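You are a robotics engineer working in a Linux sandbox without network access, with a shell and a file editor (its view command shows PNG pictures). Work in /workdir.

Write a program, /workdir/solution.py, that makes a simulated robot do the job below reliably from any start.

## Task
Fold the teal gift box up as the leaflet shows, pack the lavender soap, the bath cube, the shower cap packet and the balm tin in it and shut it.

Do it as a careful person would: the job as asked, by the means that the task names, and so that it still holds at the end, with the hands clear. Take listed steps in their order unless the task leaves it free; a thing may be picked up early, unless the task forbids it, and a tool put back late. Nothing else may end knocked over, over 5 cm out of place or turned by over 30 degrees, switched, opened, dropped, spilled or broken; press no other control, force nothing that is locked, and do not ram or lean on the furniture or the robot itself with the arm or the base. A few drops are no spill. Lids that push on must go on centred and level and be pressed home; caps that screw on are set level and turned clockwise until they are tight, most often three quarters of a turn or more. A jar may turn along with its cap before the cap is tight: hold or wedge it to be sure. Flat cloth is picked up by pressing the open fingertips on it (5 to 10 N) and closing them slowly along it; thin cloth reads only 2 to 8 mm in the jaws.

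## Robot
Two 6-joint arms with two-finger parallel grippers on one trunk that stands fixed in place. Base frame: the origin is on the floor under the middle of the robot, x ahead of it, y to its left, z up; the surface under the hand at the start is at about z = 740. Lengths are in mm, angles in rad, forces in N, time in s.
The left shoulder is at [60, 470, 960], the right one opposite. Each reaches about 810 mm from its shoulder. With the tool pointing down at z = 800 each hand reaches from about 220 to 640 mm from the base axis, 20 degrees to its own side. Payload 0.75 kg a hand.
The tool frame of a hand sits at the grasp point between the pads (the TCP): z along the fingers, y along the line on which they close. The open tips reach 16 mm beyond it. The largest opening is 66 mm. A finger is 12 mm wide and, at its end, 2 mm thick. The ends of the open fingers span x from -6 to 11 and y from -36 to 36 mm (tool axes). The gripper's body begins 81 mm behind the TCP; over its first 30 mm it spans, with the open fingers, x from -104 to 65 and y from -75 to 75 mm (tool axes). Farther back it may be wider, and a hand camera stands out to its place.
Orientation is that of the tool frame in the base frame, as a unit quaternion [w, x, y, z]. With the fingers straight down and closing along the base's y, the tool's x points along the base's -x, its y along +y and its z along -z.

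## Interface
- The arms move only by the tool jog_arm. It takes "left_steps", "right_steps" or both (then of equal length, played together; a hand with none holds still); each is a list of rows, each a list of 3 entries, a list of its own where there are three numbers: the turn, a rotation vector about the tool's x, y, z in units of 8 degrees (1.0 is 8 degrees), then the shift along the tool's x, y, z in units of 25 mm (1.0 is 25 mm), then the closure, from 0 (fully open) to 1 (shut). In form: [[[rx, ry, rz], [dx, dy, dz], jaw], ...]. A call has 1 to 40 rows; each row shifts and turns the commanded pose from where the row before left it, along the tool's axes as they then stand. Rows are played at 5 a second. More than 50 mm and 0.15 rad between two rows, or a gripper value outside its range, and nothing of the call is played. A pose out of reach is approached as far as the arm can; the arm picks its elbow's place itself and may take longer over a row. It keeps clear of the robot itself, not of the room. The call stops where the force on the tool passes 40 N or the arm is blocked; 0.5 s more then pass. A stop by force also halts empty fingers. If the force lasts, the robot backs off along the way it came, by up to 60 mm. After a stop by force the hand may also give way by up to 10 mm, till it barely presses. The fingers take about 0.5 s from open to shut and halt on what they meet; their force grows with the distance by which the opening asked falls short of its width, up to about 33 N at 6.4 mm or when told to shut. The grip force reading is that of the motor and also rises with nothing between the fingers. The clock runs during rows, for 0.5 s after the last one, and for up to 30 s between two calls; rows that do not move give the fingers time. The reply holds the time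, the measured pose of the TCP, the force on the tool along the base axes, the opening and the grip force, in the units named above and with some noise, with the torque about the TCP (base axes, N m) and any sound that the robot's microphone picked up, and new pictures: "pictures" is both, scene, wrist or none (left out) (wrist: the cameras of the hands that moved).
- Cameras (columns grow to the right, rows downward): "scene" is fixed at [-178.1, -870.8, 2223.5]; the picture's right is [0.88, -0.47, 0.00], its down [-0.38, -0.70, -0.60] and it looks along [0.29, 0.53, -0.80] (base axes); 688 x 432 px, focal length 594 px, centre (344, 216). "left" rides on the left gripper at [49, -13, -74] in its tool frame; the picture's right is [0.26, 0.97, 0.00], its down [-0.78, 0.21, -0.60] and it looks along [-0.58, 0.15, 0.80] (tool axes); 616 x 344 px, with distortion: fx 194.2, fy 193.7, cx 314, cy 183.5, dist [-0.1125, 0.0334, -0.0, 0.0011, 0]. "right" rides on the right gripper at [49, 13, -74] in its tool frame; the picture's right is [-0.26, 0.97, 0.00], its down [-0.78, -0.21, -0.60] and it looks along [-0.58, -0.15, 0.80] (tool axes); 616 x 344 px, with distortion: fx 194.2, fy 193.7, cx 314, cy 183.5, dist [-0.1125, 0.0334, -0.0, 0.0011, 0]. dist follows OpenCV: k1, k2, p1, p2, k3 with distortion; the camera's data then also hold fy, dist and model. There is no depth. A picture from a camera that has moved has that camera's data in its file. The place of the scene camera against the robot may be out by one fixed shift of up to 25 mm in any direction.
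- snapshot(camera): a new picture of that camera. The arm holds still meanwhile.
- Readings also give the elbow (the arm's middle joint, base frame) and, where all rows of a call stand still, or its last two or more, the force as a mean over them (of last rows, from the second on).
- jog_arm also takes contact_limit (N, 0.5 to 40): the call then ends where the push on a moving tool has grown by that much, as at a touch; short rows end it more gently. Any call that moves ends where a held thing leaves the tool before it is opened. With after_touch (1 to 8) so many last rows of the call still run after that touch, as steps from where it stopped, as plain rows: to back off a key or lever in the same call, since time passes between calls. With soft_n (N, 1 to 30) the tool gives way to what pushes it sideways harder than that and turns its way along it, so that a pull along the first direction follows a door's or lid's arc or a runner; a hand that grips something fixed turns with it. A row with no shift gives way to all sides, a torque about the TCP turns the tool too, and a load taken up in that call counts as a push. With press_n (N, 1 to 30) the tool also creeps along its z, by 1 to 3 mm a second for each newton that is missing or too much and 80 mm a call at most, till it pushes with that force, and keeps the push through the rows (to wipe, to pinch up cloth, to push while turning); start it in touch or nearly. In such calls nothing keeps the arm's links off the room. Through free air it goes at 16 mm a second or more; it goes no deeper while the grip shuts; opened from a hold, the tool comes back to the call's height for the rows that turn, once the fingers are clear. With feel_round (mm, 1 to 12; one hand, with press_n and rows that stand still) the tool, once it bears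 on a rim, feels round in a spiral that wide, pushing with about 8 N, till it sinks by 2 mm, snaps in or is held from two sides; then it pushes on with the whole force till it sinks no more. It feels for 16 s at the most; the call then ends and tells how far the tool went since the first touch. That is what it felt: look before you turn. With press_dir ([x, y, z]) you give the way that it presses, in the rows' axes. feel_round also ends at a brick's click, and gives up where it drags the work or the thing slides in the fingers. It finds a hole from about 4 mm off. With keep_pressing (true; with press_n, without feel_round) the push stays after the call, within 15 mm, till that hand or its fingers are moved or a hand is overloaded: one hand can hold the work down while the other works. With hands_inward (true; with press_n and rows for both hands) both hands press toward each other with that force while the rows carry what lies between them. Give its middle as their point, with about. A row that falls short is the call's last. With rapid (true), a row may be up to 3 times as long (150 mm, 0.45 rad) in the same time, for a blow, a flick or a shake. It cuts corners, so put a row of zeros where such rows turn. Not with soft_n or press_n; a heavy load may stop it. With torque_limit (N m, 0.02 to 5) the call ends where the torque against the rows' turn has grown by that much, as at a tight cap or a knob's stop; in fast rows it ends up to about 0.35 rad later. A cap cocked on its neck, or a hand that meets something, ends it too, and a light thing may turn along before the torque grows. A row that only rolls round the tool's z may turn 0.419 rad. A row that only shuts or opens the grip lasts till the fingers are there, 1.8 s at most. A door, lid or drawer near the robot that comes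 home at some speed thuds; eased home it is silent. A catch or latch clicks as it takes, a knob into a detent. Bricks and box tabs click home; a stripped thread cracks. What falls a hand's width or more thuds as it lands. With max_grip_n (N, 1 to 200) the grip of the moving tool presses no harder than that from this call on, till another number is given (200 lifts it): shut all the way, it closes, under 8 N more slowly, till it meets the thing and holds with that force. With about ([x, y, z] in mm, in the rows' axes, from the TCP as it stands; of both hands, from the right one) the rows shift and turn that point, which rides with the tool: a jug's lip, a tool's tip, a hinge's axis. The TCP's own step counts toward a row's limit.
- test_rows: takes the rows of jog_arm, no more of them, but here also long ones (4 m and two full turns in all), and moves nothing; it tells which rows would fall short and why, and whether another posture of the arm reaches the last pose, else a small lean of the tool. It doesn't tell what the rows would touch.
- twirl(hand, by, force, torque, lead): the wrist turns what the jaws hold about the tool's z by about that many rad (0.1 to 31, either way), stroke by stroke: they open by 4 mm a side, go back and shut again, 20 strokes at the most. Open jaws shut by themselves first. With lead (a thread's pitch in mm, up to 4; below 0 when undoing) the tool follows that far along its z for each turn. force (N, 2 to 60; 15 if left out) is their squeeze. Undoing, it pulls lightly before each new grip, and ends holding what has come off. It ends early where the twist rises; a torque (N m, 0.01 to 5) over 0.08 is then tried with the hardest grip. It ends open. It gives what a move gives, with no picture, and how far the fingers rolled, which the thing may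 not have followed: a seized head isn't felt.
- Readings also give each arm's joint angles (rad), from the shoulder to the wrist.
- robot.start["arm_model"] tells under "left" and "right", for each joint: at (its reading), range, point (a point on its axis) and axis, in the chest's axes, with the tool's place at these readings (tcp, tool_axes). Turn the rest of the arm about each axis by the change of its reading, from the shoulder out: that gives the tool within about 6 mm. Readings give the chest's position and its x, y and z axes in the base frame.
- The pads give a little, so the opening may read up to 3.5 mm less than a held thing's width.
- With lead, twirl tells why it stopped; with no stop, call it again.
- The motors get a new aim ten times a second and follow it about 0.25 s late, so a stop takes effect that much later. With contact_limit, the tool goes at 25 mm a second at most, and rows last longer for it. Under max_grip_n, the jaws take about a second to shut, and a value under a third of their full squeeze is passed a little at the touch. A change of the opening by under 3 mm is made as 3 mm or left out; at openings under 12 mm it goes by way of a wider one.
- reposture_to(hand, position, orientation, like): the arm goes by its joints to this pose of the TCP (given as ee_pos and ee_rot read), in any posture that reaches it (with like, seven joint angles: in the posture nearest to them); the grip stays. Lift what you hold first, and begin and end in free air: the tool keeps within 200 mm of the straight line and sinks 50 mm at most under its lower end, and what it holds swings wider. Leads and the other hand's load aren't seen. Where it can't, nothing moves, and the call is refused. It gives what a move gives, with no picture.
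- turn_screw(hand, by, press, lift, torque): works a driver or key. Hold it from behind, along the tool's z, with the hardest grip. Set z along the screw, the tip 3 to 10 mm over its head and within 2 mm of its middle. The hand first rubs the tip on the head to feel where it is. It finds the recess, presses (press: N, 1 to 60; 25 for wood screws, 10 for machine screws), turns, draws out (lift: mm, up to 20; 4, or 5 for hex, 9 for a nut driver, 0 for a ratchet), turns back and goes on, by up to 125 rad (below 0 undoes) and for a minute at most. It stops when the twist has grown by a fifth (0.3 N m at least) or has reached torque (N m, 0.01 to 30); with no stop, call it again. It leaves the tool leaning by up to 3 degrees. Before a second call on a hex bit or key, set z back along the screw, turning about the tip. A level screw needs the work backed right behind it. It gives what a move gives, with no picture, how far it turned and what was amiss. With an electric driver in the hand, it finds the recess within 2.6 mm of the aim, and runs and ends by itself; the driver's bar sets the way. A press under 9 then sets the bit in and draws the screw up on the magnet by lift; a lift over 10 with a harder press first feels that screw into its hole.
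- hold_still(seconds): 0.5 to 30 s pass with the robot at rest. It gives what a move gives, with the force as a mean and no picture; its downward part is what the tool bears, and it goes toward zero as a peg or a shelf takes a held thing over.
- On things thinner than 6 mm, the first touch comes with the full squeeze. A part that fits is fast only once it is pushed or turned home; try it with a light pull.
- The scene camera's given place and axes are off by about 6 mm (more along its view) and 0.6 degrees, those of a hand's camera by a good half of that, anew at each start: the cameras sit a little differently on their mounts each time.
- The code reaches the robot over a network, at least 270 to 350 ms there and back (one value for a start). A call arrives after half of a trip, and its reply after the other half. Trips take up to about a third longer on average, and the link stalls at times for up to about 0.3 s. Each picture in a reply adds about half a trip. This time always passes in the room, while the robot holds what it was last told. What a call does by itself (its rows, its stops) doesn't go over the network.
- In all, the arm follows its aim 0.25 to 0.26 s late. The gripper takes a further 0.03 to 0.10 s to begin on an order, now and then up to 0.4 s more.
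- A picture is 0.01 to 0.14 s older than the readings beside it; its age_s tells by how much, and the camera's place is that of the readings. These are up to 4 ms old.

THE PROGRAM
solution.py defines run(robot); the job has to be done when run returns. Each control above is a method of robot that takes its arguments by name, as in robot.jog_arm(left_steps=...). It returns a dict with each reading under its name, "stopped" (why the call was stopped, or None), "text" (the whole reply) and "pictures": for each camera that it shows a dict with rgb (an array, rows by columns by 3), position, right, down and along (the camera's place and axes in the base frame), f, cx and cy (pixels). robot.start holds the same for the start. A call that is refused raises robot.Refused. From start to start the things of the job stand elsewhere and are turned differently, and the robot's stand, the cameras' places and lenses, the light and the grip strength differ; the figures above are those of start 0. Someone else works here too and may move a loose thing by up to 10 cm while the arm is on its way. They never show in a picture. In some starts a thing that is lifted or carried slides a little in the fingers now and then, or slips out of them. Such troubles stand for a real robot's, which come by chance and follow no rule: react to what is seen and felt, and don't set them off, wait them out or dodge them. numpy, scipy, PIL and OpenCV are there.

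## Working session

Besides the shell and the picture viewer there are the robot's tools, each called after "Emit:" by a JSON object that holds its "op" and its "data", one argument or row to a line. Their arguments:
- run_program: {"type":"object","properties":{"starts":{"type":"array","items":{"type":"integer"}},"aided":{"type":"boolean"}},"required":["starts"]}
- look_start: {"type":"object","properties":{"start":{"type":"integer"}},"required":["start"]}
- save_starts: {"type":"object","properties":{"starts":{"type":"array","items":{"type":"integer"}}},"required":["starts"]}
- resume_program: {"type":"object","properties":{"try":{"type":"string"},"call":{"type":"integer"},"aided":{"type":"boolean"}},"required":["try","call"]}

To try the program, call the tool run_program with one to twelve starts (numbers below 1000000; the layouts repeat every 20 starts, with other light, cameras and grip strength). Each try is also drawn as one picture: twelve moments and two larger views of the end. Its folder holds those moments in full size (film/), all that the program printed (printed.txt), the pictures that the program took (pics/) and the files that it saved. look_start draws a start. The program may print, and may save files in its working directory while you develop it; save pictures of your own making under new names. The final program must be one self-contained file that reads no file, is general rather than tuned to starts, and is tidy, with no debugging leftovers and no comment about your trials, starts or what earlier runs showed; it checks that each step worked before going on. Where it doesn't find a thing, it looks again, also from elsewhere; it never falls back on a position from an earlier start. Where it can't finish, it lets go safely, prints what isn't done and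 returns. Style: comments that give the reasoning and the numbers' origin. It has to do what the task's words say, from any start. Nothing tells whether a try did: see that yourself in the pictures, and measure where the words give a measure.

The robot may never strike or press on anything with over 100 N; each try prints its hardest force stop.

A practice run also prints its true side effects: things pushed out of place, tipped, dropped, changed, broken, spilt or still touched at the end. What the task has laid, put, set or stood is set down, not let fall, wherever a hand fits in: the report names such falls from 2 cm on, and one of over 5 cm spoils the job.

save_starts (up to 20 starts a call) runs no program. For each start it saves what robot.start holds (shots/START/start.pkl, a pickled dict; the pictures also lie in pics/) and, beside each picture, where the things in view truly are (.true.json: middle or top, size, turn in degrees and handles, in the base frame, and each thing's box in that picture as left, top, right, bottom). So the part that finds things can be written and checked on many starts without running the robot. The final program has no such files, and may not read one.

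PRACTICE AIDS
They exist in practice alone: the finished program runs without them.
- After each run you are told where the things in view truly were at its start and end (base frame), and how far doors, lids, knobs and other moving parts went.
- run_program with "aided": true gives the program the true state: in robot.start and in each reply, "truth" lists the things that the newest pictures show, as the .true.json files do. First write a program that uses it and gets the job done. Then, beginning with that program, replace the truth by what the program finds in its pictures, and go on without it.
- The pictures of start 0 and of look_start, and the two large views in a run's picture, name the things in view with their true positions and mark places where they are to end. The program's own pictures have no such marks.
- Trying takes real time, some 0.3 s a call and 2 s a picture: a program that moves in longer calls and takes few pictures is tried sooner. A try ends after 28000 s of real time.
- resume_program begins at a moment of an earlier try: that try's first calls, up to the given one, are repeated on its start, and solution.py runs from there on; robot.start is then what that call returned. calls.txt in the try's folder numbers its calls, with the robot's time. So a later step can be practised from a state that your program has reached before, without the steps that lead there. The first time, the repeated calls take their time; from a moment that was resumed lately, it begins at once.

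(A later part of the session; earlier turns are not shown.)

```bash
cd /workdir; cat src/60_eyes.py src/75_pack.py src/90_run.py dev/common.py dev/dry.py dev/dry_hooks.py dev/full.py dev/mk.sh
```

```text
# --------------------------------------------------------------------------
# Getting about and looking
# --------------------------------------------------------------------------
UP = np.array([0, 0, 1.0])
TRAVEL_Z = TABLE_Z + 95     # fingertips pass over standing walls at this height


def leaning(lean, toward):
    """Fingers down, with the wrist leaning `lean` degrees toward the side that the camera is on."""
    return tool_axes(-UP * np.cos(rad(lean)) - np.asarray(toward) * np.sin(rad(lean)), toward)


def joint_room(arm, poses):
    """Least distance (rad) of the joints from their limits along a course.

    The shoulder counts fourfold: near full reach it needs little angle for much way."""
    q, room = USUAL_WRIST, np.inf
    for T in poses:
        q = arm.joints(T, q)
        if q is None:
            return -np.inf
        room = min(room, (q - Q_LOW).min(), ((Q_HIGH - q) * (1, 4, 1, 1, 1, 1)).min())
    return room


class Station(Rig):
    """The robot together with what it knows about its cameras and the things on the table."""

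    def __init__(self, robot):
        super().__init__(robot)
        self.scene_pose, self.box, self.items = None, None, {}
        self.mounts = {h: inv(fk(h, self.arms[h].q)) @ View(h, self.picture(h)).given for h in HANDS}

    # -- moving in free air ---------------------------------------------------
    def obstacles(self, but=None):
        points = [apply(item.pose, block_points(item.block)) for name, item in self.items.items() if name != but]
        return np.vstack(points + [carried(self.box.frames(), RIM_PANEL, RIM_POINT)])

    def ground(self, place):
        """Height of the table, or of the card that lies on it, at a place."""
        hits = panel_hits(self.box.frames(), np.r_[place[:2], TABLE_Z + 300], -UP[None])[0]
        return min(TABLE_Z + 300 + CARD / 2 - hits[np.isfinite(hits)], default=TABLE_Z)

    def room(self, arm, T, opening, obstacles):
        """Gap between a hand at T and whatever is nearest to it."""
        if joint_room(arm, [T]) < 0.01:
            return -np.inf
        other, = [a for a in self.arms.values() if a is not arm]
        blocks = gripper_blocks(opening)
        return min(gap_to_blocks(apply(inv(T), obstacles), blocks), gap_to_blocks(apply(T, block_points(blocks)), PLATFORM),
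                   gap_between_hands(T, opening, other.goal, other.opening))

    def drawn_back(self, T):
        """The pose at travel height from which the hand comes down to T: back along its lean, away from the other hand."""
        slant = np.clip(T[1, 2] / min(T[2, 2], -0.01), -0.7, 0.7)
        return shifted(T, np.array([0, slant, 1]) * max(0, TRAVEL_Z - apply(T, TIP)[2]))

    def rise(self, path):
        if path.end[2].any():
            path.to(push=0, rows=2).by(UP * 6, rows=2)
        return path.to(self.drawn_back(path.end[0]), speed=100)

    def go_over(self, arm, T, opening):
        """Up, across at a height that clears everything, and down to T."""
        if not arm.aim_known:
            self.play(self.rise(Path(arm)))
            self.regain_aim(arm)
        obstacles, best, most = self.obstacles(), None, -np.inf
        for extra in (0, 35, 70, 110):
            path = self.rise(Path(arm)).by(UP * extra, 120)
            first, above = len(path.steps), shifted(self.drawn_back(T), UP * extra)
            if joint_room(arm, [path.end[0]]) < 0 or joint_room(arm, [above]) < 0:
                break
            path.swing(above, opening)
            room = min(self.room(arm, pose, width, obstacles) for pose, width, _ in path.steps[first:])
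            if room > most + 1:
                best, most = path, room
            if room > 12:
                break
        if best is None:
            raise Failed('the %s hand cannot reach %s' % (arm.name, T[:3, 3].round()))
        self.play(best.to(self.drawn_back(T), 120).to(T, 90), learn=True)

    def park(self, *arms):
        for arm in arms:
            if apart(arm.goal, rest_pose(arm.name))[0] > 5:
                self.go_over(arm, rest_pose(arm.name), OPEN)

    # -- pictures ---------------------------------------------------------------
    def picture(self, camera):
        return self.robot.snapshot(camera=camera)['pictures'][camera]

    def look(self, *cameras):
        """New pictures, with the cameras where they truly are."""
        views = [View(name, self.picture(name)) for name in cameras]
        for view in views:
            if view.name != 'scene':
                arm = self.arms[view.name]
                view.q = ik(arm.name, view.given @ inv(self.mounts[arm.name]), arm.q)
                view.pose = fk(arm.name, view.q + arm.offset) @ self.mounts[arm.name] @ arm.mount
            elif self.scene_pose is not None:
                view.pose = self.scene_pose
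        return views

    def calibrate(self):
        """Find the blank and, on it, the errors of the arms and cameras.  Tells whether all pictures agree."""
        arms = self.arms.values()
        for arm in arms:
            self.regain_aim(arm)
        self.play(*[Path(arm).swing(rest_pose(arm.name), OPEN) for arm in arms])
        blank, shots = find_blank(self.look('scene', *HANDS)), []
        for arm in arms:
            for T in calibration_poses(arm.name, apply(blank, (0, 60, 0)), 7):
                self.play(Path(arm).swing(T), learn=True)
                view, = self.look(arm.name)
                start = blank if any(s[0] == arm.name for s in shots) else find_blank([view])
                seen, hessian, count = locate_camera(view, Box(start), (35, 25, 15, 8, 4, 3))
                if count > 60:
                    shots.append((arm.name, view.q, self.mounts[arm.name], inv(start) @ seen, weight_root(hessian)))
                    found, blank, misfit = solve_calibration(shots, blank)
                    for each in arms:
                        each.offset, each.mount = found[each.name]
                        each.goal = each.pose
            self.play(Path(arm).swing(rest_pose(arm.name)), learn=True)
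        self.box = Box(blank)
        self.scene_pose = locate_camera(*self.look('scene'), self.box, (20, 12, 6, 3, 3))[0]
        return all(sum(s[0] == hand and m < 6 for s, m in zip(shots, misfit)) >= 5 for hand in HANDS) if shots else False

    def see(self, arm, expected=None):
        """Bring the model of the box up to date.  `expected` gives (angle, doubt) of each crease that may have moved.

        Where the pictures leave the first of them in doubt, the hand looks again from elsewhere."""
        expected = expected or {}
        main = next(iter(expected), 'floor')
        guess = self.box.but({n: angle for n, (angle, _) in expected.items()})
        loose = {n: expected[n][1] for n in CREASES if n in expected}
        views = self.look('scene', arm.name)
        for toward in ((0, arm.side, 0), (-1, 0, 0), None):
            self.box, doubts = track_box(views, guess, loose)
            if toward is None or (max(doubts['x'], doubts['y']) < 1 and doubts.get(main, 0) < 2):
                break
            P = apply(self.box.frames()[main], np.pad(PANELS[main][3], ((0, 0), (0, 1))))
            above = np.r_[P[:, :2].mean(0), max(P[:, 2].max() + 45, TRAVEL_Z)] + np.multiply(toward, 25)
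            T = tips_at(leaning(20, toward), above)
            if self.room(arm, T, OPEN, self.obstacles()) > 15:
                self.go_over(arm, T, OPEN)
                views += self.look(arm.name)
        return views

    def search(self):
        """Pictures of the table: from where the cameras are, then from more and more other places."""
        yield from self.look('scene', *HANDS)
        for x, y, lean in ((380, 380, 28), (330, 420, 3), (400, 130, 10), (480, 250, 25)):
            for arm in self.arms.values():
                self.go_over(arm, frame(leaning(lean, (-1, 0, 0)), (x, y * arm.side, 940)), OPEN)
                yield from self.look(arm.name)
                if y < 200:
                    self.park(arm)

    def find(self, *names):
        missing = list(names)
        for view in self.search() if missing else ():
            for name in missing[:]:
                item, misfit = spot_item(view, name, self.ground)
                if misfit < 3.5:
                    self.items[name] = item
                    missing.remove(name)
            if not missing:
                return
        if missing:
            raise Failed('the %s is nowhere to be seen' % missing[0])


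# --------------------------------------------------------------------------
# Picking and placing
# --------------------------------------------------------------------------
GRIP = 18.0     # N: ample for a few dozen grams, and no harm to a packet


class Packer(Folder):
    def plan_move(self, item, goals):
        """The hand on the item's side, a grasp across its width with as little lean as will reach, and one of the goals.

        Returns the hand, the grasp in the item's frame, and the item's poses before and after."""
        obstacles, gap = self.obstacles(but=item.name), item.size[1] + 10
        for arm in sorted(self.arms.values(), key=lambda a: -a.side * item.place[1]):
            for lean in rad((0, 12, 22, 32, 42)):
                options = []
                for turn, camera, goal in product(np.arange(item.ways) * 2 * np.pi / item.ways, (1, -1), goals):
                    start = item.pose @ frame(Rz(turn))
                    grasp = tips_at(tool_axes((np.sin(lean), 0, -np.cos(lean)), (camera, 0, 0)), (0, 0, 4))
                    course = [shifted(blend(start, goal, u), UP * 70 * (0 < u < 1)) @ grasp for u in np.linspace(0, 1, 8)]
                    if joint_room(arm, course) > 0.1:
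                        room = min(self.room(arm, T @ grasp, gap, obstacles) for T in (start, goal))
                        cost = apart(start, goal)[1] + abs(arm.joints(start @ grasp, USUAL_WRIST)[5]) / 2 - min(room, 8) / 3
                        if room > -2:
                            options.append((cost, arm, grasp, start, goal))
                if options:
                    return min(options, key=lambda option: option[0])[1:]
        raise Failed('the %s lies where no hand can take it' % item.name)

    def hover(self, name, goals):
        """Go over the item until it is seen to be still there: someone may have moved it meanwhile."""
        for _ in range(6):
            if name not in self.items:
                self.find(name)
            item = self.items.pop(name)
            arm, grasp, start, _ = self.plan_move(item, goals)
            self.park(*[a for a in self.arms.values() if a is not arm])
            T = start @ grasp
            self.go_over(arm, shifted(T, -T[:3, 2] * 85), OPEN)
            seen, misfit = spot_item(*self.look(arm.name), name, self.ground)
            if misfit < 6:
                self.items[name] = seen
                again, grasp, start, goal = self.plan_move(seen, goals)
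                distance, angle = apart(T, start @ grasp)
                if again is arm and misfit < 2.5 and distance < 20 and angle < 0.6:
                    return arm, seen, grasp, start, goal
        raise Failed('the %s would not show clearly' % name)

    def low_course(self, arm, item, grasp, start, goal):
        """Poses of the hand that carry the item only as high as what it has to pass."""
        obstacles, poses, lifts = self.obstacles(but=item.name), [], []
        for u in np.linspace(0, 1, int(max(apart(start, goal)[0], 100 * apart(start, goal)[1]) / 14) + 2):
            poses.append(blend(start, goal, u))
            for lift in np.arange(15, 170, 5) + max(self.ground(poses[-1][:3, 3]) - poses[-1][2, 3], 0):
                T = shifted(poses[-1], UP * lift)
                if min(gap_to_blocks(apply(inv(T), obstacles), item.block),
                       gap_to_blocks(apply(inv(T @ grasp), obstacles), gripper_blocks(item.size[1]))) > 13:
                    break
            lifts.append(lift)
        # No dips on the way, and up well ahead of an obstacle, since the arm trails its command.
        lifts = np.minimum(np.maximum.accumulate(lifts), np.maximum.accumulate(lifts[::-1])[::-1])
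        return [shifted(T, UP * lifts[max(k - 2, 0):k + 3].max()) @ grasp for k, T in enumerate(poses)]

    def move_item(self, name, goals):
        """Set the item down at one of the goals, and see where it then lies."""
        arm, item, grasp, start, goal = self.hover(name, goals)
        width, T = item.size[1], start @ grasp
        obstacles = self.obstacles(but=name)
        opening = max([w for w in (width + 22, width + 15) if self.room(arm, T, w, obstacles) > 3] + [width + 10])
        self.play(Path(arm).to(shifted(T, -T[:3, 2] * 65), opening=opening).to(shifted(T, -T[:3, 2] * 30)), learn=True)
        self.settle(arm)
        self.play(Path(arm).to(T, 40).to(opening=0, rows=6), max_grip_n=GRIP)
        del self.items[name]
        try:
            if abs(arm.width + 1.5 - width) < 5:
                self.play(Path(arm).through(self.low_course(arm, item, grasp, start, goal), 80))
                self.settle(arm, within=2)
                self.play(Path(arm).to(shifted(goal, UP * 10) @ grasp, 50).to(shifted(goal, -UP) @ grasp, 20))
        except Failed:
            if arm.width > 12:      # still held: down with it where it is
                self.play(Path(arm).by(UP * (self.ground(arm.pose[:3, 3]) + 5 - apply(arm.pose, TIP)[2]), 30, opening=0))
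            raise
        finally:
            path = Path(arm).to(opening=min(max(arm.width, width) + 12, OPEN), rows=1).wait(2)
            self.play(path.by(-path.end[0][:3, 2] * 85, 70), max_grip_n=200)
        seen, misfit = spot_item(self.see(arm)[1], name, self.ground)
        if misfit < 3.5:
            self.items[name] = seen


def run(robot):
    job = Job(robot)
    for lack, stage, creases in job.stages():
        if not job.finish(stage, creases):
            print('Not done: %s, nor is what comes after it.' % lack)
            if job.box:
                job.let_go()
            return
    job.park(job.front, job.back)
    print('The box is folded, packed and shut.')

import pickle,time
np.set_printoptions(precision=1,suppress=True,linewidth=200)
SHORT={'front wall':'front','wall top':'top','inner wall':'inner','back wall':'back','lid':'lid','lid flap':'flap','right side':'side+','left side':'side-','right front ear':'ear_f+','left front ear':'ear_f-','right back ear':'ear_b+','left back ear':'ear_b-','right lid wing':'wing+','left lid wing':'wing-'}
def tr(*a):
    with open('trace.txt','a') as f: print(*a,file=f)
class Spy:
    """passes calls on and logs pictures with the truth"""
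    def __init__(s,robot): s.r=robot; s.start=robot.start; s.Refused=robot.Refused; s.truth={}; s.n=0
    def __getattr__(s,k):
        def f(**kw):
            r=getattr(s.r,k)(**kw); s.n+=1
            if r.get('pictures'):
                for t in r.get('truth',[]): s.truth[t['name']]=t
            if r.get('heard'): tr('   SOUND',s.n,r['heard'])
            if r.get('stopped'): tr('   STOP',s.n,r['stopped'][:110])
            for key in r:
                if 'out of reach' in key: tr('   REACH',s.n,key,r[key])
            return r
        return f
LOG=dict(shots=[],marks={})
def err(a): return '%s err %s F %s w %.0f'%(a.name[0],a.pose[:3,3]-a.goal[:3,3],a.felt.round(),a.width)
def tangles(S): return {SHORT[n[14:]]:t['now'] for n,t in S.robot.truth.items() if 'now' in t}
def logv(S,tag,V,**more):
    LOG['shots'].append(dict(tag=tag,views=[dict(name=v.name,jpg=cv2.imencode('.png',v.rgb)[1],f=v.f,centre=v.centre,dist=v.dist,pose=v.pose) for v in V],truth=dict(S.robot.truth),ang=tangles(S),fit=(S.box.pose,dict(S.box.angles)),tools={h:(a.pose,a.width) for h,a in S.arms.items()},**more))
    return len(LOG['shots'])-1
_spot=spot_item
def spot_item(view,name,ground):
    it,m=_spot(view,name,ground); S=ground.__self__; t=S.robot.truth.get(name)
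    if it is not None or view.name!='scene':
        k=logv(S,'item',[view],item=name)
        tr('   #%d spot'%k,name.split()[1],view.name,*([] if it is None else [it.place.round(),'m%.1f'%m,'SIDE'*(it.size[2]>25)]+(['err',it.place[:2]-t['centre'][:2],'%.0f'%(deg(wrap((yaw_of(it.pose)-rad(t['yaw']))*it.ways))/it.ways)] if t else [])))
    return it,m
class Dev(Job):
    def mark(S,name):
        own={k:v for k,v in S.__dict__.items() if k not in('robot','arms','reply','box','front','back','items')}
        LOG['marks'][name]=pickle.dumps(dict(name=name,n=S.robot.n,arms={h:dict(a.__dict__) for h,a in S.arms.items()},self=own,box=(S.box.pose,S.box.angles),items={n:(i.pose,i.size) for n,i in S.items.items()}))
        tr('== mark',name,'call',S.robot.n,'t',S.reply.get('t'))
    def restore(S):
        d=pickle.loads(RESUME); S.robot.n=d['n']
        for h,a in S.arms.items(): a.__dict__.update(d['arms'][h])
        S.__dict__.update(d['self']); S.box=Box(*d['box']); S.items={n:Item(n,*v) for n,v in d['items'].items()}; S.take_sides(); return d['name']
    def debug(S,tag,arm):
        S.robot.truth.clear(); k=logv(S,tag,S.look(arm.name)); b=S.robot.truth.get('teal gift box',{})
        tr('   [%d]#%d'%(S.robot.n,k),tag,err(arm),b.get('centre'),b.get('tilt') or '',' '.join('%s:%d'%(k,round(v)) for k,v in sorted(tangles(S).items()) if abs(v-S.box.angles[k])>2))
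    def see(S,arm,expected=None):
        S.robot.truth.clear(); old=(S.box.pose,dict(S.box.angles)); V=Job.see(S,arm,expected); expected=expected or {}; T=tangles(S); A=S.box.angles; b=S.robot.truth.get('teal gift box')
        k=logv(S,'see '+next(iter(expected),''),V,box=old,expected=expected)
        pos='%.0f,%.0f,%.0f'%(*S.box.pose[:2,3],deg(yaw_of(S.box.pose)))
        if b:
            d=S.box.pose[:2,3]-b['centre'][:2]
            if np.abs(d).max()>3 or b.get('tilt'): pos+=' !off %s tilt %s'%(d,b.get('tilt'))
        tr('[%d]#%d v%d'%(S.robot.n,k,len(V)),pos,' '.join('%s:%.0f%s'%(n,A[n],'(!%.0f)'%T[n] if abs(T.get(n,A[n])-A[n])>2.5 else '') for n in list(expected)+[n for n in T if n not in expected and abs(T[n]-A[n])>5]))
        return V
    def calibrate(S):
        ok=Job.calibrate(S); b=S.robot.truth.get('teal gift box'); tr('calibrated',ok,S.box.pose[:2,3],b and b['centre'],{h:deg(a.offset) for h,a in S.arms.items()}); return ok
    def let_go(S): tr('   MISHAP',S.robot.n); Job.let_go(S)
NAMES_ST='ready clear sideF sideN earfF earfN earbF earbN front inner back wingF wingN flap pack shut'.split()
def steps(robot,last='shut',cls=None):
    S=(cls or Dev)(Spy(robot)); done=S.restore() if RESUME else None
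    try:
        for n,(lack,stage,creases) in zip(NAMES_ST,S.stages()):
            if done:
                done=None if n==done else done; continue
            if not S.finish(stage,creases): print('NOT DONE',lack); tr('NOT DONE',lack); S.let_go(); return
            S.wait(.5); S.mark(n)
            if n==last: break
        else: pass
        if last=='shut': S.park(S.front,S.back); print('done')
    finally: pickle.dump(LOG,open('log.pkl','wb'))
# dry run of the whole job with an ideal robot: reports reach failures and clearances.  usage: dry.py STARTS [v]
exec(open('/workdir/dev/lib.py').read())
_p=print; W={}
def print(*a,**k): _p('    ',*a)
def note(k,v,where):
    if v<W.get(k,(1e9,))[0]: W[k]=(v,where)
class Dry(Job):
    def picture(S,c): return S.robot.start['pictures'][c]
    def wait(S,s): pass
    def regain_aim(S,a): a.aim_known=True
    def settle(S,*a,**k): pass
    def play(S,*paths,learn=False,**o):
        rows=max(len(p.steps) for p in paths); plans=[S.aims(p,rows) for p in paths]; f=sys._getframe(1)
        while f.f_code.co_name in('pinch_move','go_over','press_on'): f=f.f_back
        who=S.stage+'/'+f.f_code.co_name+('' if f is sys._getframe(1) else '*')
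        for k in range(0,rows,2):
            now={h:(a.goal,a.opening) for h,a in S.arms.items()}
            for p,pl in zip(paths,plans):
                T,w,_=(p.steps+[p.end]*rows)[k]; now[p.arm.name]=(T,w); q=pl[0][k][0]
                P=apply(T,block_points(gripper_blocks(w))); body=apply(T,block_points(gripper_blocks(w,False)))
                note('plat',gap_to_blocks(P,PLATFORM),who); note('table',body[:,2].min()-740,who)
                if 'clear' not in who and 'pack' not in who: note('leaf',((600-P[:,0])+(P[:,2]-740)*.4).min(),who)
                Wp=T[:3,3]-199.8*T[:3,2]-SHOULDER[p.arm.name]; note('reach',605.8-np.linalg.norm(Wp),who); note('joint',1000*np.minimum(q-Q_LOW,Q_HIGH-q)[[0,1,3,4,5]].min(),who); note('q4',1000*abs(q[4]),who)
                if 'clear' not in who and 'pack' not in who and 'shut' not in who and S.items: note('item',gap_to_blocks(apply(inv(T),np.vstack([apply(i.pose,block_points(i.block)) for i in S.items.values()])),gripper_blocks(w)),who)
            note('hands',gap_between_hands(*now['left'],*now['right']),who)
        for p,(aims,q,way) in zip(paths,plans):
            a=p.arm; a.q=q; a.aim=q; a.goal,a.opening,a.load=p.end; a.width=a.opening+(5 if 0<a.opening<66 else 0); a.aim_known=True
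            if S.held and a.opening==0: a.width=S.held
        S.heard+='click'; S.rows+=rows+3
    def calibrate(S):
        b=S.th['teal gift box']; S.box=Box(on_table(*b['centre'][:2],rad(b['yaw'])))
        for a in S.arms.values(): a.offset=S.rng.normal(size=6)*[.03,.03,.03,.04,.04,.04]*NOISE; a.goal=a.pose
        S.play(*[Path(a).swing(rest_pose(a.name),OPEN) for a in S.arms.values()])
        S.true={n:Item(n,frame(Rz(rad(S.th[n]['yaw'])),np.r_[S.th[n]['centre'][:2],S.ground(np.array(S.th[n]['centre']))])) for n in ITEMS}; return True
    def drag(S,goal):
        Job.drag(S,goal); S.box=S.box.but(pose=goal@frame(Rz(S.rng.uniform(-.06,.06)*NOISE),np.r_[S.rng.uniform(-8,8,2)*NOISE,0]))
    def see(S,arm,expected=None):
        S.box=S.box.but({n:a+(1 if a==12 else 0) for n,(a,_) in (expected or {}).items()}); return [0,0]
    def look(S,*c): return [0]*len(c)
    def low_course(S,arm,item,grasp,start,goal):
        c=Job.low_course(S,arm,item,grasp,start,goal); S.true[item.name]=Item(item.name,goal)
        S.moves.append('%s%.0f/%.0f'%(item.name.split()[1][:3],deg(np.arccos(-grasp[2,2])),max(apply(T,TIP)[2] for T in c)-744)); return c
    def move_item(S,name,goals): S.held=ITEMS[name][0][1]-1; Job.move_item(S,name,goals); S.held=0
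def spot_item(view,name,ground): return ground.__self__.true[name],0
NOISE=1
for st in eval('[%s]'%sys.argv[1]):
    s0,th=start(st)
    class Fake: start=s0; Refused=KeyError
    S=Dry(Fake); S.th=th; S.rng=np.random.default_rng(st); S.held=0; S.moves=[]; S.rows=0; W.clear()
    for n,(lack,stage,creases) in zip('ready clear sideF sideN earfF earfN earbF earbN front inner back wingF wingN flap pack shut'.split(),S.stages()):
        S.stage=n
        if not S.finish(stage,creases): _p('  NOT DONE',n); break
    lim=dict(plat=15,table=8,leaf=0,reach=8,joint=60,q4=200,item=8,hands=8)
    _p(st,'%ds'%(S.rows/5),*S.moves,'|',' | '.join('%s %.0f %s'%(k,v,w) for k,(v,w) in W.items() if v<lim[k] or len(sys.argv)>2))
after('raise_wall',lambda S,arm,last,*p:S.box.angles.update(dict(front=42,top=2,inner=13) if last=='inner' else dict(back=38,lid=0,flap=15)))
after('bend',lambda S,arm,n,t,f,p,r,*a:S.box.angles.update(r))
after('roll_front',lambda S,arm:S.box.angles.update(front=90,top=90,inner=90))
after('squeeze',lambda S,arm,n,*a:S.box.angles.update({n:104}))
after('raise_lid',lambda S:S.box.angles.update(back=90,lid=48))
def run(robot): steps(robot)
# usage: mk.sh dev/expN.py [RUNDIR MARK]
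cd /workdir
python3 - "$2" "$3" <<'P'
import sys,pickle
r=None
if sys.argv[1]:
    r=pickle.load(open(sys.argv[1]+'/log.pkl','rb'))['marks'][sys.argv[2]]; print('resume at call',pickle.loads(r)['n'])
open('tmp/resume.py','w').write('RESUME=%r\n'%r)
P
cat src/[1-8]*.py tmp/resume.py dev/common.py "$1" > solution.py
```

```bash
cd /workdir; cat src/70_fold.py
```

```text
# --------------------------------------------------------------------------
# Ways to work the card.  It springs back, so a panel that is to stand square
# has to be folded far over and held there.
# --------------------------------------------------------------------------
KEPT, DWELL = 0.59, 12.0    # share of a fold that this card keeps, once it has been held for so many seconds
PRESS = 20.0                # N on the tip that holds the card; it must not slide under a pinch of half that
LEVEL = -deg(CARD / OPEN)   # roll of a hand with one tip on the card and one on the table
WIDTHS = {'side': 52, 'flap': 44.4, 'top': 56}      # from the crease to the free edge


def pinched_at(tips, fingers, camera_side):
    """The pose, in the flat blank's frame, of a hand that has the card between its tips."""
    R = tool_axes(fingers, camera_side)
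    return frame(R, np.r_[tips, CARD / 2] - R @ TIP)


class Crease:
    """A crease that lies on the table, and the poses of a hand that works across it at `place` along it."""

    def __init__(self, box, name, arm, place, lean):
        _, point, axis, _ = PANELS[name]
        self.width = WIDTHS[name.rstrip('+-')]
        along = np.abs(axis)
        R = box.pose[:3, :3]
        self.hinge = apply(box.pose, point * (1 - along) + along * place)
        self.axis, self.out = R @ axis, R @ np.cross(UP, axis)
        self.axes = leaning(lean, self.axis * np.sign(self.axis @ (SHOULDER[arm.name] - self.hinge)))

    def radial(self, angle):
        return self.out * np.cos(rad(angle)) + UP * np.sin(rad(angle))

    def foot(self, inset):
        """The place on the card, `inset` behind the crease, where the inner fingertip stands."""
        return self.hinge - self.out * inset + UP * CARD / 2

    def pinch(self, inset, roll, width):
        """The hand rolled the way the panel folds; its 2 mm thick tip then stands on its outer corner."""
        return tips_at(rotm(self.axis * rad(roll)) @ self.axes, self.foot(inset) + UP * 1.8 * np.sin(rad(roll)),
                       self.out, width)

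    def pushing(self, angle, gap=0.0):
        """The open hand upright, its outer finger 13 mm over the panel's edge and `gap` off it."""
        tip = self.hinge + self.radial(angle) * self.width - self.radial(max(angle, 90)) * 13
        tip += self.radial(max(angle, 90) - 90) * (CARD / 2 + gap)
        tip[2] = max(tip[2], TABLE_Z + 3)
        return tips_at(self.axes, tip, -self.out, OPEN)

    def across(self, T):
        return T[:3, 1] * np.sign(T[:3, 1] @ self.out)

    def roll_of(self, T):
        return deg(np.arcsin(self.across(T)[2]))


class Folder(Station):
    def take_sides(self):
        """One hand works the box's front and the other its lid, whichever way round the blank lies."""
        lid_left = self.box.pose[1, 1] > 0
        self.front, self.back = (self.arms[h] for h in (HANDS[::-1] if lid_left else HANDS))
        self.near = -1 if lid_left else 1       # sign of the box's x on the robot's side

    def named(self, part, near):
        return part + ('+' if (self.near > 0) == near else '-')

    @property
    def backward(self):
        return self.box.pose[:3, 1]

    def pinch_move(self, path, force):
        """A panel that flips over feels to the robot like a thing lost from the grip; that is no reason to stop."""
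        try:
            self.play(path, max_grip_n=force)
        except Stopped:
            if 'left the tool' not in (self.reply['stopped'] or ''):
                raise

    # -- holding and sliding the blank ------------------------------------------
    def press_on(self, arm, T, opening, press):
        self.go_over(arm, shifted(T, UP * 6), opening)
        self.play(Path(arm).to(T, rows=2).to(push=-UP * press, rows=3))

    def hold(self, arm, x, y, lean=40, press=14.0, opening=OPEN):
        """Both fingertips on the card at (x, y) of the box; the hand leans to its own side."""
        R = leaning(lean, self.backward * (1 if arm is self.back else -1))
        self.press_on(arm, tips_at(R, apply(self.box.pose, (x, y, CARD))), opening, press)

    def hold_floor(self, arm):
        """In the tray, with the gripper's long rail along it and the wrist clear of the rising lid."""
        self.press_on(arm, self.at_end(-1, -5, CARD, 72, 0), 0, 14)

    def hold_wall(self, arm):
        """Grip the finished front wall near the robot's end, leaning out of the lid's way."""
        T = self.box.pose @ tips_at(leaning(42, (self.near, 0, 0)), (54 * self.near, -77, 37))
        self.go_over(arm, shifted(T, UP * 35), 30)
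        self.play(Path(arm).to(T).to(opening=0, rows=5).to(push=-UP * 5, rows=2), max_grip_n=12)

    def drag(self, goal):
        """Slide the blank under both hands.  They are told of the table's friction, about 0.4 of their push."""
        self.park(self.front, self.back)
        self.hold(self.front, 0, -40 if self.box.angles['ear_f+'] < 20 else -120, 25, press=7)
        self.hold(self.back, 0, 170, 25, press=7)
        start, paths = self.box.pose, [Path(self.front), Path(self.back)]
        n = int(max(apart(start, goal)[0], 200 * apart(start, goal)[1]) / 8) + 2
        for path in paths:
            for u in np.arange(1, n + 1) / n:
                T = blend(start, goal, u) @ inv(start) @ path.arm.goal
                path.to(T, push=7 * (0.4 * unit(T[:3, 3] - path.end[0][:3, 3]) - UP), rows=1)
            self.rise(path.to(push=-7 * UP, rows=1))
        self.play(*paths)
        self.box = self.box.but(pose=goal)

    def bring(self, x, y, within=12):
        """The box square to the robot, `y` toward the hand that works its front: both hands reach little past the middle."""
        goal = on_table(x, y * self.front.side, np.pi if self.near > 0 else 0)
        for _ in range(5):
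            distance, angle = apart(self.box.pose, goal)
            if distance < within and angle < rad(within / 3):
                return
            self.drag(goal)
            self.see(self.front)
        raise Failed('the blank would not slide')

    # -- creases that lie on the table --------------------------------------------
    def lift_from_flat(self, arm, c, bias):
        """Pinch between the panel's edge and a tip pressed on the card behind the crease, and roll the hand.

        The 2 mm edge is only met if both tips stand firm, so the roll is set by its reading first."""
        inset, roll = OPEN - 5 - c.width, LEVEL - 0.5
        self.go_over(arm, shifted(c.pinch(inset, roll, OPEN), UP * 6), OPEN)
        self.settle(arm)
        self.play(Path(arm).to(c.pinch(inset, roll, OPEN), rows=2).to(push=-PRESS * UP, rows=3))
        for _ in range(2):
            miss = LEVEL + bias - c.roll_of(arm.pose)
            if abs(miss) > 0.3:
                roll = np.clip(roll + 1.3 * miss, LEVEL - 3, LEVEL + 3)
                self.play(Path(arm).to(c.pinch(inset, roll, OPEN), rows=1))
        span = inset + c.width
        self.pinch_move(Path(arm).to(c.pinch(inset, roll, span), opening=span - 8, rows=3), 7)
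        if arm.width > span - 6:
            span = arm.width
            path = Path(arm).to(c.pinch(inset, 9, span), 50, span - 10, push=-PRESS * UP, at=c.foot(inset))
            self.pinch_move(path.to(c.pinch(inset, 36, span - 4), 100, span - 16), 7)
        # Open with the inner tip in its place, and lift the fingers off before the hand rolls back.
        T = shifted(arm.goal, c.across(arm.goal) * (OPEN - arm.width) / 2)
        path = Path(arm).to(T, opening=OPEN, rows=int((OPEN - arm.width) / 15) + 2).to(push=0, rows=2)
        path.by(UP * 5, rows=1).by(UP * 22 - c.out * 8, speed=100)
        self.play(path.to(shifted(c.pinch(25, 0, OPEN), UP * (TRAVEL_Z - TABLE_Z)), speed=150), max_grip_n=200)

    def sweep(self, arm, c, angle, peak):
        """Carry a panel whose edge is off the table on to `peak`, with one finger that follows the edge's arc."""
        self.go_over(arm, c.pushing(angle, 9), OPEN)
        path = Path(arm)
        for a in np.linspace(angle, peak, int((peak - angle) / 9) + 2):
            # The crease resists with about 2 N at the edge, and the soft arm has to be told so.
            path.to(c.pushing(a), push=c.radial(max(a, 90) + 90) * (1 + a / 90), speed=45)
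        self.play(path)
        self.wait(DWELL)
        path = Path(arm)
        for a in np.linspace(peak, 100, 5):
            path.to(c.pushing(a, 1), push=0, speed=80)
        self.play(self.rise(path.to(c.pushing(90, 20), speed=80)))

    # -- panels that stand clear of the table ---------------------------------------
    def course(self, panel, grasp, *states):
        """Poses of a hand that has `grasp` on a panel while the creases go from state to state."""
        poses, last = [], {**self.box.angles, **states[0]}
        for state in states:
            new = {**last, **state}
            for u in np.linspace(0, 1, int(sum(abs(new[n] - last[n]) for n in new) / 8) + 2)[1:]:
                poses.append(self.box.but({n: last[n] + (new[n] - last[n]) * u for n in new}).frames()[panel] @ grasp)
            last = new
        return poses

    def bend(self, arm, name, grasp, peak, rest, opening=44, run_in=35):
        """Take a panel by its faces, turn the hand till the creases are at `peak`, and let go where they come to `rest`."""
        there = self.course(name, grasp, {}, peak)
        self.go_over(arm, shifted(there[0], -there[0][:3, 2] * run_in), opening)
        self.play(Path(arm).to(there[0]).to(opening=0, rows=3), max_grip_n=200)
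        self.play(Path(arm).through(there, 140))
        self.wait(DWELL)
        path = Path(arm).through(self.course(name, grasp, peak, rest), 140).to(opening=34, rows=3)
        self.play(path.by(-path.end[0][:3, 2] * 50, speed=80))

    def twist_ear(self, arm, name, peak):
        """The hand leans so that its wrist is on the crease's axis and need not travel."""
        s, end = (1 if name[-1] == '+' else -1), (1 if name[4] == 'b' else -1)
        grasps = [pinched_at((s * 131, end * 112), (-s, end * 0.15, 0), (0, flip, 0)) for flip in (1, -1)]
        grasp = max(grasps, key=lambda g: joint_room(arm, self.course(name, g, {}, {name: peak})))
        self.bend(arm, name, grasp, {name: peak}, {name: KEPT * peak}, opening=34)

    def squeeze(self, arm, name):
        """One finger lies behind the lid; the other carries a half-folded wing over and presses it flat."""
        _, point, axis, _ = PANELS[name]
        hinge, out = np.array([point[0], 245, point[2]]), np.cross(UP, axis)
        lid, R = self.box.frames()['lid'], tool_axes((-0.1 * out[0], -1, 0), (self.near, 0, 0))

        def at(angle, gap=0.0):
            """The upper finger meets the wing 35 mm from its crease."""
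            high, slack = 35 * np.sin(rad(angle)) + 1, np.interp(angle, (90, 140), (12, 2))
            tips = hinge + out * (35 * np.cos(rad(angle)) + 2 + gap) + UP * (high - slack) / 2
            return lid @ frame(R, tips - R @ TIP), high + slack

        angle = self.box.angles[name]
        T, width = at(angle, 20)
        self.go_over(arm, shifted(T, -T[:3, 2] * 40), width)
        path = Path(arm).to(T)
        for a in np.linspace(angle, 145, 12):
            T, width = at(a)
            path.to(T, 40, width, push=-lid[:3, :3] @ out * 3 * np.clip((a - angle) / 50, 0, 1))
        self.pinch_move(path, 200)
        self.pinch_move(Path(arm).to(at(180)[0], opening=0, push=0, rows=4), 200)
        self.wait(DWELL)
        path = Path(arm)
        for a in np.linspace(160, 90, 6):
            T, width = at(a)
            path.to(T, 40, width, push=0)
        self.play(path.to(at(90, 12)[0]).by(-T[:3, 2] * 110, 90))       # out beyond the flap's end

    # -- the end walls ----------------------------------------------------------------
    def at_end(self, end, y, z, slope, width, x=0.0, slant=0.0):
        """The hand from the front (end -1) or the back (1), `slope` degrees down, its lower fingertip at (y, z) of the box."""
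        R = tool_axes((slant, -end * np.cos(rad(slope)), -np.sin(rad(slope))), (self.near, 0, 0))
        return self.box.pose @ tips_at(R, (x, y, z), (0, -end, 1), width)

    def raise_wall(self, arm, last, peak, dwell):
        """Slip a finger under the raised edge of the `last` panel and carry all up to the floor's crease along."""
        end = 1 if last == 'flap' else -1
        _, y, z = apply(inv(self.box.pose) @ self.box.frames()[last], (0, end * np.abs(PANELS[last][3][:, 1]).max(), 0))
        radius, angle = np.hypot(abs(y) - 79.5, z), deg(np.arctan2(z, abs(y) - 79.5))

        def at(a, r):
            return self.at_end(end, end * (79.5 + r * np.cos(rad(a))), r * np.sin(rad(a)), 40, OPEN)

        self.go_over(arm, self.at_end(end, y + end * 10, max(z - 22, 3), 40, OPEN), OPEN)
        path = Path(arm).to(self.at_end(end, y - end * 13, max(z - 18, 3), 40, OPEN), speed=40)
        for a in np.linspace(angle + 2, peak, 16):
            # The crease resists with about 140 N mm.
            push = self.box.pose[:3, :3] @ (0, -end * np.sin(rad(a)), np.cos(rad(a))) * 140 / radius
            path.to(at(a, radius - np.interp(a, (0, 40, 90), (15, 20, 22))), push=push, speed=60)
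        self.play(path)
        self.wait(dwell)
        path = Path(arm).to(push=0, rows=1).through([at(a, radius - 22) for a in np.linspace(peak, 30, 6)], 80)
        self.play(path.to(at(30, radius + 25), speed=80))

    def nutcracker(self, front, top, inner):
        """Pose and opening with the upper tip on the inner wall's outside and the lower one on the front wall's.

        The free edge must stay beyond the upper tip: on the pad it would stick."""
        frames = Box(np.eye(4), {'front': front, 'top': top, 'inner': inner}).frames()
        upper = apply(frames['inner'], (0, -172, 0))
        slope = max(front + (top + inner) / 2 - 90, 30)
        closing = np.array([0, np.sin(rad(slope)), np.cos(rad(slope))])
        normal = frames['front'][:3, 2]
        width = (upper - apply(frames['front'], (0, -100, 0))) @ normal / (closing @ normal)
        width = np.interp(front, (45, 58), (46, width))
        return self.at_end(-1, *(upper - closing * width)[1:], slope, width, -66 * self.near, 0.21 * self.near), width

    def roll_front(self, arm):
        """Push the front wall upright with the lower finger and roll the inner wall over with the upper one.

        The inner wall stays high until the front stands, or it would drag the ears in."""
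        state = np.minimum([self.box.angles[n] for n in ('front', 'top', 'inner')], (50, 6, 86))
        T, width = self.nutcracker(*state)
        self.go_over(arm, shifted(T, -self.backward * 25), width)
        path = Path(arm).to(T)
        for goal in ((58, 6, 86), (72, 6, 80), (91, 6, 74), (90, 8, 105), (89, 15, 135), (89, 55, 125)):
            for now in np.linspace(state, goal, 6)[1:]:
                T, width = self.nutcracker(*now)
                path.to(T, 50, width - 1)
            state = goal
            if goal[0] > 80:
                self.pinch_move(path, 15)
                path = Path(arm)
        self.pinch_move(Path(arm).to(opening=0, rows=3), 200)

    def press_tabs(self, clamp, arm):
        """The narrow top only folds flat, and drives the tabs home, under the level side of a finger.  Tells if they clicked."""
        self.play(self.rise(Path(arm)))
        wall = apply(inv(self.box.pose) @ clamp.pose, TIP)[1]
        at = apply(self.box.pose, (42 * self.near, wall + 1, 55.5))

        def lying(lean):
            R = self.box.pose[:3, :3] @ tool_axes((0, -np.sin(rad(lean)), -np.cos(rad(lean))), (0.14 * self.near, 0, -1))
            return frame(R, at - R @ (11.5, 0, 0))

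        T, self.heard = lying(78), ''
        self.play(Path(arm).swing(shifted(T, self.backward * 60 + UP * 75), 10)
                  .to(shifted(T, self.backward * 10 + UP * 45), 90).to(shifted(T, UP * 10)), learn=True)
        self.play(Path(arm).to(T, push=-UP * 8, at=at, rows=2))
        self.pinch_move(Path(clamp).wait(2), 6)
        for lean, force in ((78, 16), (78, 22), (81, 24), (84, 26)):
            if 'click' not in self.heard:
                self.play(Path(arm).to(lying(lean), push=-UP * force, at=at, rows=3))
        self.play(Path(clamp).to(opening=24 if 'click' in self.heard else 60, rows=2), max_grip_n=200)
        self.play(self.rise(Path(clamp)))
        self.play(Path(arm).to(push=0, rows=4).by(UP * 40).by(self.backward * 60 + UP * 35, 90))
        return 'click' in self.heard

    # -- the lid --------------------------------------------------------------------------
    def behind_lid(self, back, lid):
        """Pose with the shut fingers' tips on the lid's outside: near its end while it is low, then halfway down."""
        total = back + lid
        along = np.interp(total, (45, 110), (272, 220))
        R = leaning(np.interp(total, (10, 60, 140), (54, 75, 65)), self.backward)
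        return tips_at(R, apply(self.box.but({'back': back, 'lid': lid}).frames()['lid'], (0, along, 0)))

    def push_lid(self, arm, peak):
        """The back wall comes up till the ears stop it; only then does the lid's own crease fold."""
        back, lid = max(self.box.angles['back'] - 9, 4), self.box.angles['lid']
        self.go_over(arm, shifted(self.behind_lid(back, lid), self.backward * 40), 0)
        path = Path(arm).through([self.behind_lid(b, lid) for b in np.linspace(back, 90, 12)], 70)
        self.play(path.through([self.behind_lid(90, a) for a in np.linspace(lid, peak, 8)], 50))

    def at_corner(self, lid, flap):
        """Pose and opening with the upper tip on the lid and the lower one on the flap, till that one has to leave the wall room."""
        def on(panel, y, lid):
            return apply(Box(np.eye(4), {'back': 90, 'lid': lid, 'flap': flap}).frames()[panel], (0, y, 0))[1:]

        upper, lower = on('lid', 262, lid), on('flap', 310, min(lid, 76))
        lower += (np.array([-79, 55]) - lower) * np.clip((lid - 76) / 14, 0, 1)
        width = np.linalg.norm(upper - lower)
        return self.at_end(-1, *lower, deg(np.arctan2(*(upper - lower))), width), width

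    def tuck_in(self, arm, stop):
        """One hand takes the lid's corner and bends the flap in as it goes down; the other backs the box up.

        The flap's edge only passes inside the front wall from 99 degrees on."""
        lid, flap = np.clip(self.box.angles['lid'] + 6, 40, 58), min(self.box.angles['flap'], 90)
        T, width = self.at_corner(lid, flap - 5)
        self.play(Path(arm).swing(shifted(T, UP * 45 - self.backward * 50), width).to(shifted(T, UP * 40)).to(T, 30))
        behind = tips_at(leaning(45, self.backward), apply(self.box.pose, (0, 82, 38)))
        self.play(Path(stop).by(self.backward * 95).to(shifted(behind, self.backward * 25)).to(behind, 30))
        path = Path(arm)
        for a, f in ((60, flap + 10), (68, 110), (76, 110), (83, 110), (90, 110)):
            T, width = self.at_corner(a, f)
            path.to(T, 25, width, push=-UP)
        self.pinch_move(path, 200)
        self.play(Path(arm).to(push=-UP * 8, rows=3))
        self.wait(DWELL)
        self.play(self.rise(Path(arm)), self.rise(Path(stop)))
```

```bash
cd /workdir; cat src/80_main.py
```

```text
# --------------------------------------------------------------------------
# The job.  Each stage does one thing toward its end and looks at the outcome;
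# it is called until it finds that nothing is left to do.
# --------------------------------------------------------------------------
FRONT_PLACE, BACK_PLACE = (395, 55), (385, -15)     # where each hand reaches its end of the blank


class Job(Packer):
    def __init__(self, robot):
        super().__init__(robot)
        self.extra = dict.fromkeys(CREASES, 0.0)    # by how much farther a crease has to go than foreseen
        self.pinches = 0
        self.latched = False

    def get_ready(self):
        if self.calibrate():
            self.take_sides()
            return True

    def in_the_way(self, item):
        """On the blank, where it will lie, in the lane of the hands at its ends, or at the limit of reach."""
        x, y = item.place[0], item.place[1] * self.front.side
        reach = min(np.linalg.norm((item.place - S)[:2]) for S in SHOULDER.values())
        return self.ground(item.place) > TABLE_Z or (-410 < y < 315 and x < 615) or (-465 < y < 415 and 300 < x < 490) \
            or reach > 585

    def clear_table(self):
        self.find(*[name for name in ITEMS if name not in self.items])
        crowding = [item for item in self.items.values() if self.in_the_way(item)]
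        if not crowding:
            return True
        item = max(crowding, key=lambda i: abs(i.place[1]))
        others = [other.place for other in self.items.values() if other is not item]
        spots = [np.array([x, y * np.sign(item.place[1]), TABLE_Z]) for x, y in ((540, 450), (410, 510), (310, 510), (520, 555))]
        free = [p for p in spots if all(np.linalg.norm(p - other) > 85 for other in others)]
        spot = min(free or spots, key=lambda p: np.linalg.norm(p - item.place))
        self.move_item(item.name, [frame(Rz(yaw), spot) for yaw in (0, np.pi)])

    def start_crease(self, arm, name, place=0, lean=0):
        """Whether the pinch catches hangs on a fraction of a degree of roll, so each attempt has another."""
        moved = 'inner' if name == 'top' else name
        bias = (0.2, 0.6, -0.2)[self.pinches % 3] + max(self.box.angles[moved], 0) / 3
        self.lift_from_flat(arm, Crease(self.box, name, arm, place, lean), bias)
        self.see(arm, {moved: (12, 8)})
        self.pinches = self.pinches + 1 if self.box.angles[moved] < 12 else 0

    def side_up(self, near):
        """Under 86 degrees a side's ears would stand proud of the front wall."""
        name, arm, lean = self.named('side', near), self.front, 0 if near else 8
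        angle = self.box.angles[name]
        if angle > 86.5:
            return True
        if angle < 12:
            self.bring(400, 45, within=15)
            self.park(self.back)
            return self.start_crease(arm, name, -55, lean)
        if angle > 70:
            self.extra[name] += (89.5 - angle) / KEPT
        self.hold(self.back, (-40 if near else 45) * self.near, 62)
        self.sweep(arm, Crease(self.box, name, arm, -55, lean), angle, min(92 / KEPT + self.extra[name], 172))
        self.see(arm, {name: (88, 32), 'ear_f' + name[-1]: (-8, 8), 'ear_b' + name[-1]: (-8, 8)})

    def ear_in(self, part, near):
        """The front ears have to fit between the two front walls; the back ones must let the back wall stand."""
        name, rest = self.named(part, near), 87 if part == 'ear_f' else 93
        angle = self.box.angles[name]
        if angle > rest - 4:
            return True
        if angle > 60:
            self.extra[name] += (rest - angle) / KEPT
        arm, holder, y = (self.front, self.back, 115) if part == 'ear_f' else (self.back, self.front, -115)
        self.bring(*((400, 45) if part == 'ear_f' else BACK_PLACE), within=22 if part == 'ear_f' else 15)
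        if np.linalg.norm(apply(inv(self.box.pose) @ holder.goal, TIP) - (0, y, CARD)) > 15:
            self.park(arm)
            self.hold(holder, 0, y)
        self.twist_ear(arm, name, min(rest / KEPT + self.extra[name], 172))
        self.see(arm, {name: (rest, 42), 'side' + name[-1]: (self.box.angles['side' + name[-1]], 2)})

    def front_up(self):
        arm, angles = self.front, self.box.angles
        if angles['front'] > 25:
            return True
        self.bring(390, 62)
        if self.back.goal[2, 3] > TABLE_Z + 30:
            self.park(arm)
            self.hold(self.back, 0, 55, opening=16)
        if angles['inner'] + 2 * angles['front'] < 9:
            return self.start_crease(arm, 'top')
        self.raise_wall(arm, 'inner', 88, 1)
        self.see(arm, {'front': (38, 16), 'inner': (12, 8)})

    def inner_wall_in(self):
        """The inner wall is bent first: pushing on an unbroken crease would only lay the front wall over."""
        arm = self.front
        if self.latched:
            return True
        if self.box.angles['inner'] < 45:
            self.park(self.back)
            self.bend(arm, 'inner', pinched_at((0, -168), (-0.3 * self.near, 1, 0), (self.near, 0, 0)),
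                      {'front': 20, 'top': 20, 'inner': 105}, {'front': 38, 'top': 8, 'inner': 58})
            self.see(arm, {'inner': (66, 22), 'front': (35, 8)})
            return False
        self.park(arm)
        self.hold(self.back, 0, 55, opening=16)
        self.roll_front(arm)
        if self.press_tabs(arm, self.back):
            self.box = self.box.but({'top': 87, 'inner': 93, **{self.named('ear_f', near): 90 for near in (False, True)}})
            self.see(arm, {'front': (90, 15)})
            self.latched = self.box.angles['front'] > 82
        else:
            self.see(arm, {'front': (65, 12), 'top': (35, 8), 'inner': (80, 8)})

    def steady(self):
        """The front hand keeps the box in its place while the other works on the lid."""
        if self.front.goal[2, 3] > TABLE_Z + 30:
            self.park(self.back, self.front)
            self.hold_floor(self.front)

    def back_up(self):
        """Under the lid's weight the back wall sinks to about 38 degrees; the shut lid will hold it upright."""
        arm, angles = self.back, self.box.angles
        if angles['back'] > 24:
            return True
        self.steady()
        if angles['flap'] + 5 * angles['back'] < 12:
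            return self.start_crease(arm, 'flap')
        self.raise_wall(arm, 'flap', 102, DWELL)
        self.see(arm, {'back': (38, 15), 'lid': (0, 2), 'flap': (18, 8)})

    def see_lid(self, name, angle, doubt):
        rest = {n: (self.box.angles[n], d) for n, d in (('back', 4), ('lid', 2), ('flap', 8)) if n != name}
        self.see(self.back, {name: (angle, doubt), **rest})

    def wing_in(self, near):
        """Past 95 degrees a wing goes down inside its side by itself."""
        name = self.named('wing', near)
        s, angle = 1 if name[-1] == '+' else -1, self.box.angles[name]
        if angle > 96:
            return True
        if not self.back_up():
            return False
        self.steady()
        if angle < 45:
            grasp = pinched_at((s * 124, 245), (-s * 0.1, -1, 0), (self.near, 0, 0))
            self.bend(self.back, name, grasp, {name: 112}, {name: 66}, run_in=110)
            self.see_lid(name, 66, 28)
        else:
            self.squeeze(self.back, name)
            self.see_lid(name, 103, 20)

    def bend_flap(self, peak, rest):
        self.steady()
        self.bend(self.back, 'flap', pinched_at((-25 * self.near, 308), (-0.3 * self.near, -1, 0), (self.near, 0, 0)), peak, rest)

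    def flap_in(self):
        """The hand can turn 146 degrees, so the lid is lowered for it.  What spring the flap keeps will hold the lid shut."""
        if self.box.angles['flap'] > 70:
            return True
        self.bend_flap({'back': 10, 'lid': 0, 'flap': 136}, {'back': 25, 'lid': 0, 'flap': 80})
        self.see(self.back, {'flap': (80, 28), 'back': (17, 6), 'lid': (0, 2)})

    def slot(self, name):
        """Two columns, a long and a short item in each, clear of the flap's way, the ears and the wings."""
        names = list(ITEMS)
        k = names.index(name)
        in_front = (k % 2 == 0) == (self.front.name == 'left')     # soap and tin come from the left
        half = ITEMS[name][0][0] / 2
        return np.array([36 * self.near * (1 if k >= 2 else -1), -52 + half if in_front else 60 - half, CARD])

    def is_packed(self, item):
        x, y, _ = apply(inv(self.box.pose), item.points()).T
        return np.abs(x).max() < 78 and -60 < y.min() and y.max() < 72

    def pack(self):
        self.find(*[name for name in ITEMS if name not in self.items])
        left = [name for name in ITEMS if not self.is_packed(self.items[name])]
        if not left:
            return True
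        self.move_item(left[0], [self.box.pose @ frame(Rz(yaw), self.slot(left[0])) for yaw in (np.pi / 2, -np.pi / 2)])

    def shut_lid(self):
        angles = self.box.angles
        if angles['back'] + angles['lid'] > 175:
            return True
        self.park(self.back, self.front)
        self.hold_wall(self.front)
        self.push_lid(self.back, 52)
        self.box = self.box.but({'back': 90, 'lid': 48})
        self.play(Path(self.front).to(push=0, rows=2).to(opening=24, rows=2).by(UP * 28).by(UP * 25 - self.backward * 70),
                  max_grip_n=200)
        self.see(self.front, {'lid': (48, 10), 'back': (90, 2), 'flap': (angles['flap'], 4)})
        self.tuck_in(self.front, self.back)
        self.box = self.box.but({'back': 88, 'lid': 92, 'flap': 88})
        self.park(self.front, self.back)
        self.wait(DWELL)
        self.see(self.front, {'lid': (92, 25), 'back': (88, 15)})

    def stages(self):
        """What each stage is for, the stage, and the creases that it moves; the folds are in the leaflet's order."""
        yield 'the blank is not found', self.get_ready, []
        yield 'the table is not cleared for folding', self.clear_table, []
        both = (False, True)
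        for near in both:
            yield 'the sides are not up', partial(self.side_up, near), [self.named('side', near)]
        for part, near in product(('ear_f', 'ear_b'), both):
            yield 'the ears are not in', partial(self.ear_in, part, near), [self.named(part, near)]
        yield 'the front wall is not up', self.front_up, ['front', 'inner']
        yield 'the inner wall is not locked', self.inner_wall_in, ['front', 'inner']
        yield 'the back wall is not up', self.back_up, ['back', 'flap']
        for near in both:
            yield 'the wings are not in', partial(self.wing_in, near), [self.named('wing', near), 'back']
        yield 'the flap is not in', self.flap_in, ['flap', 'back']
        yield 'not everything is packed', self.pack, []
        yield 'the lid is not shut', self.shut_lid, ['lid', 'back']

    def let_go(self):
        """Open what grips, draw both hands off and park them."""
        for arm in self.arms.values():
            gripping = arm.width > arm.opening + 0.5 or not arm.aim_known
            path = Path(arm).to(push=0, opening=max(arm.width, 45) if gripping else None, rows=3)
            for move in (lambda: self.play(path.by(-path.end[0][:3, 2] * 30), max_grip_n=200), lambda: self.park(arm)):
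                with suppress(Failed, self.robot.Refused):
                    move()

    def finish(self, stage, creases):
        """Call a stage until it is done; after a mishap, start afresh from what the cameras show."""
        mishaps = 0
        for _ in range(16):
            try:
                if mishaps and self.box and self.shaken:
                    self.see(self.back if {'back', 'flap'} & set(creases) else self.front,
                             {n: (self.box.angles[n], 35) for n in creases})
                self.shaken = False
                if stage():
                    return True
            except (Failed, self.robot.Refused) as mishap:
                print('Trying again:', mishap)
                mishaps, self.shaken = mishaps + 1, True
                if mishaps > 5:
                    break
                if self.box:
                    self.let_go()
        return False
```

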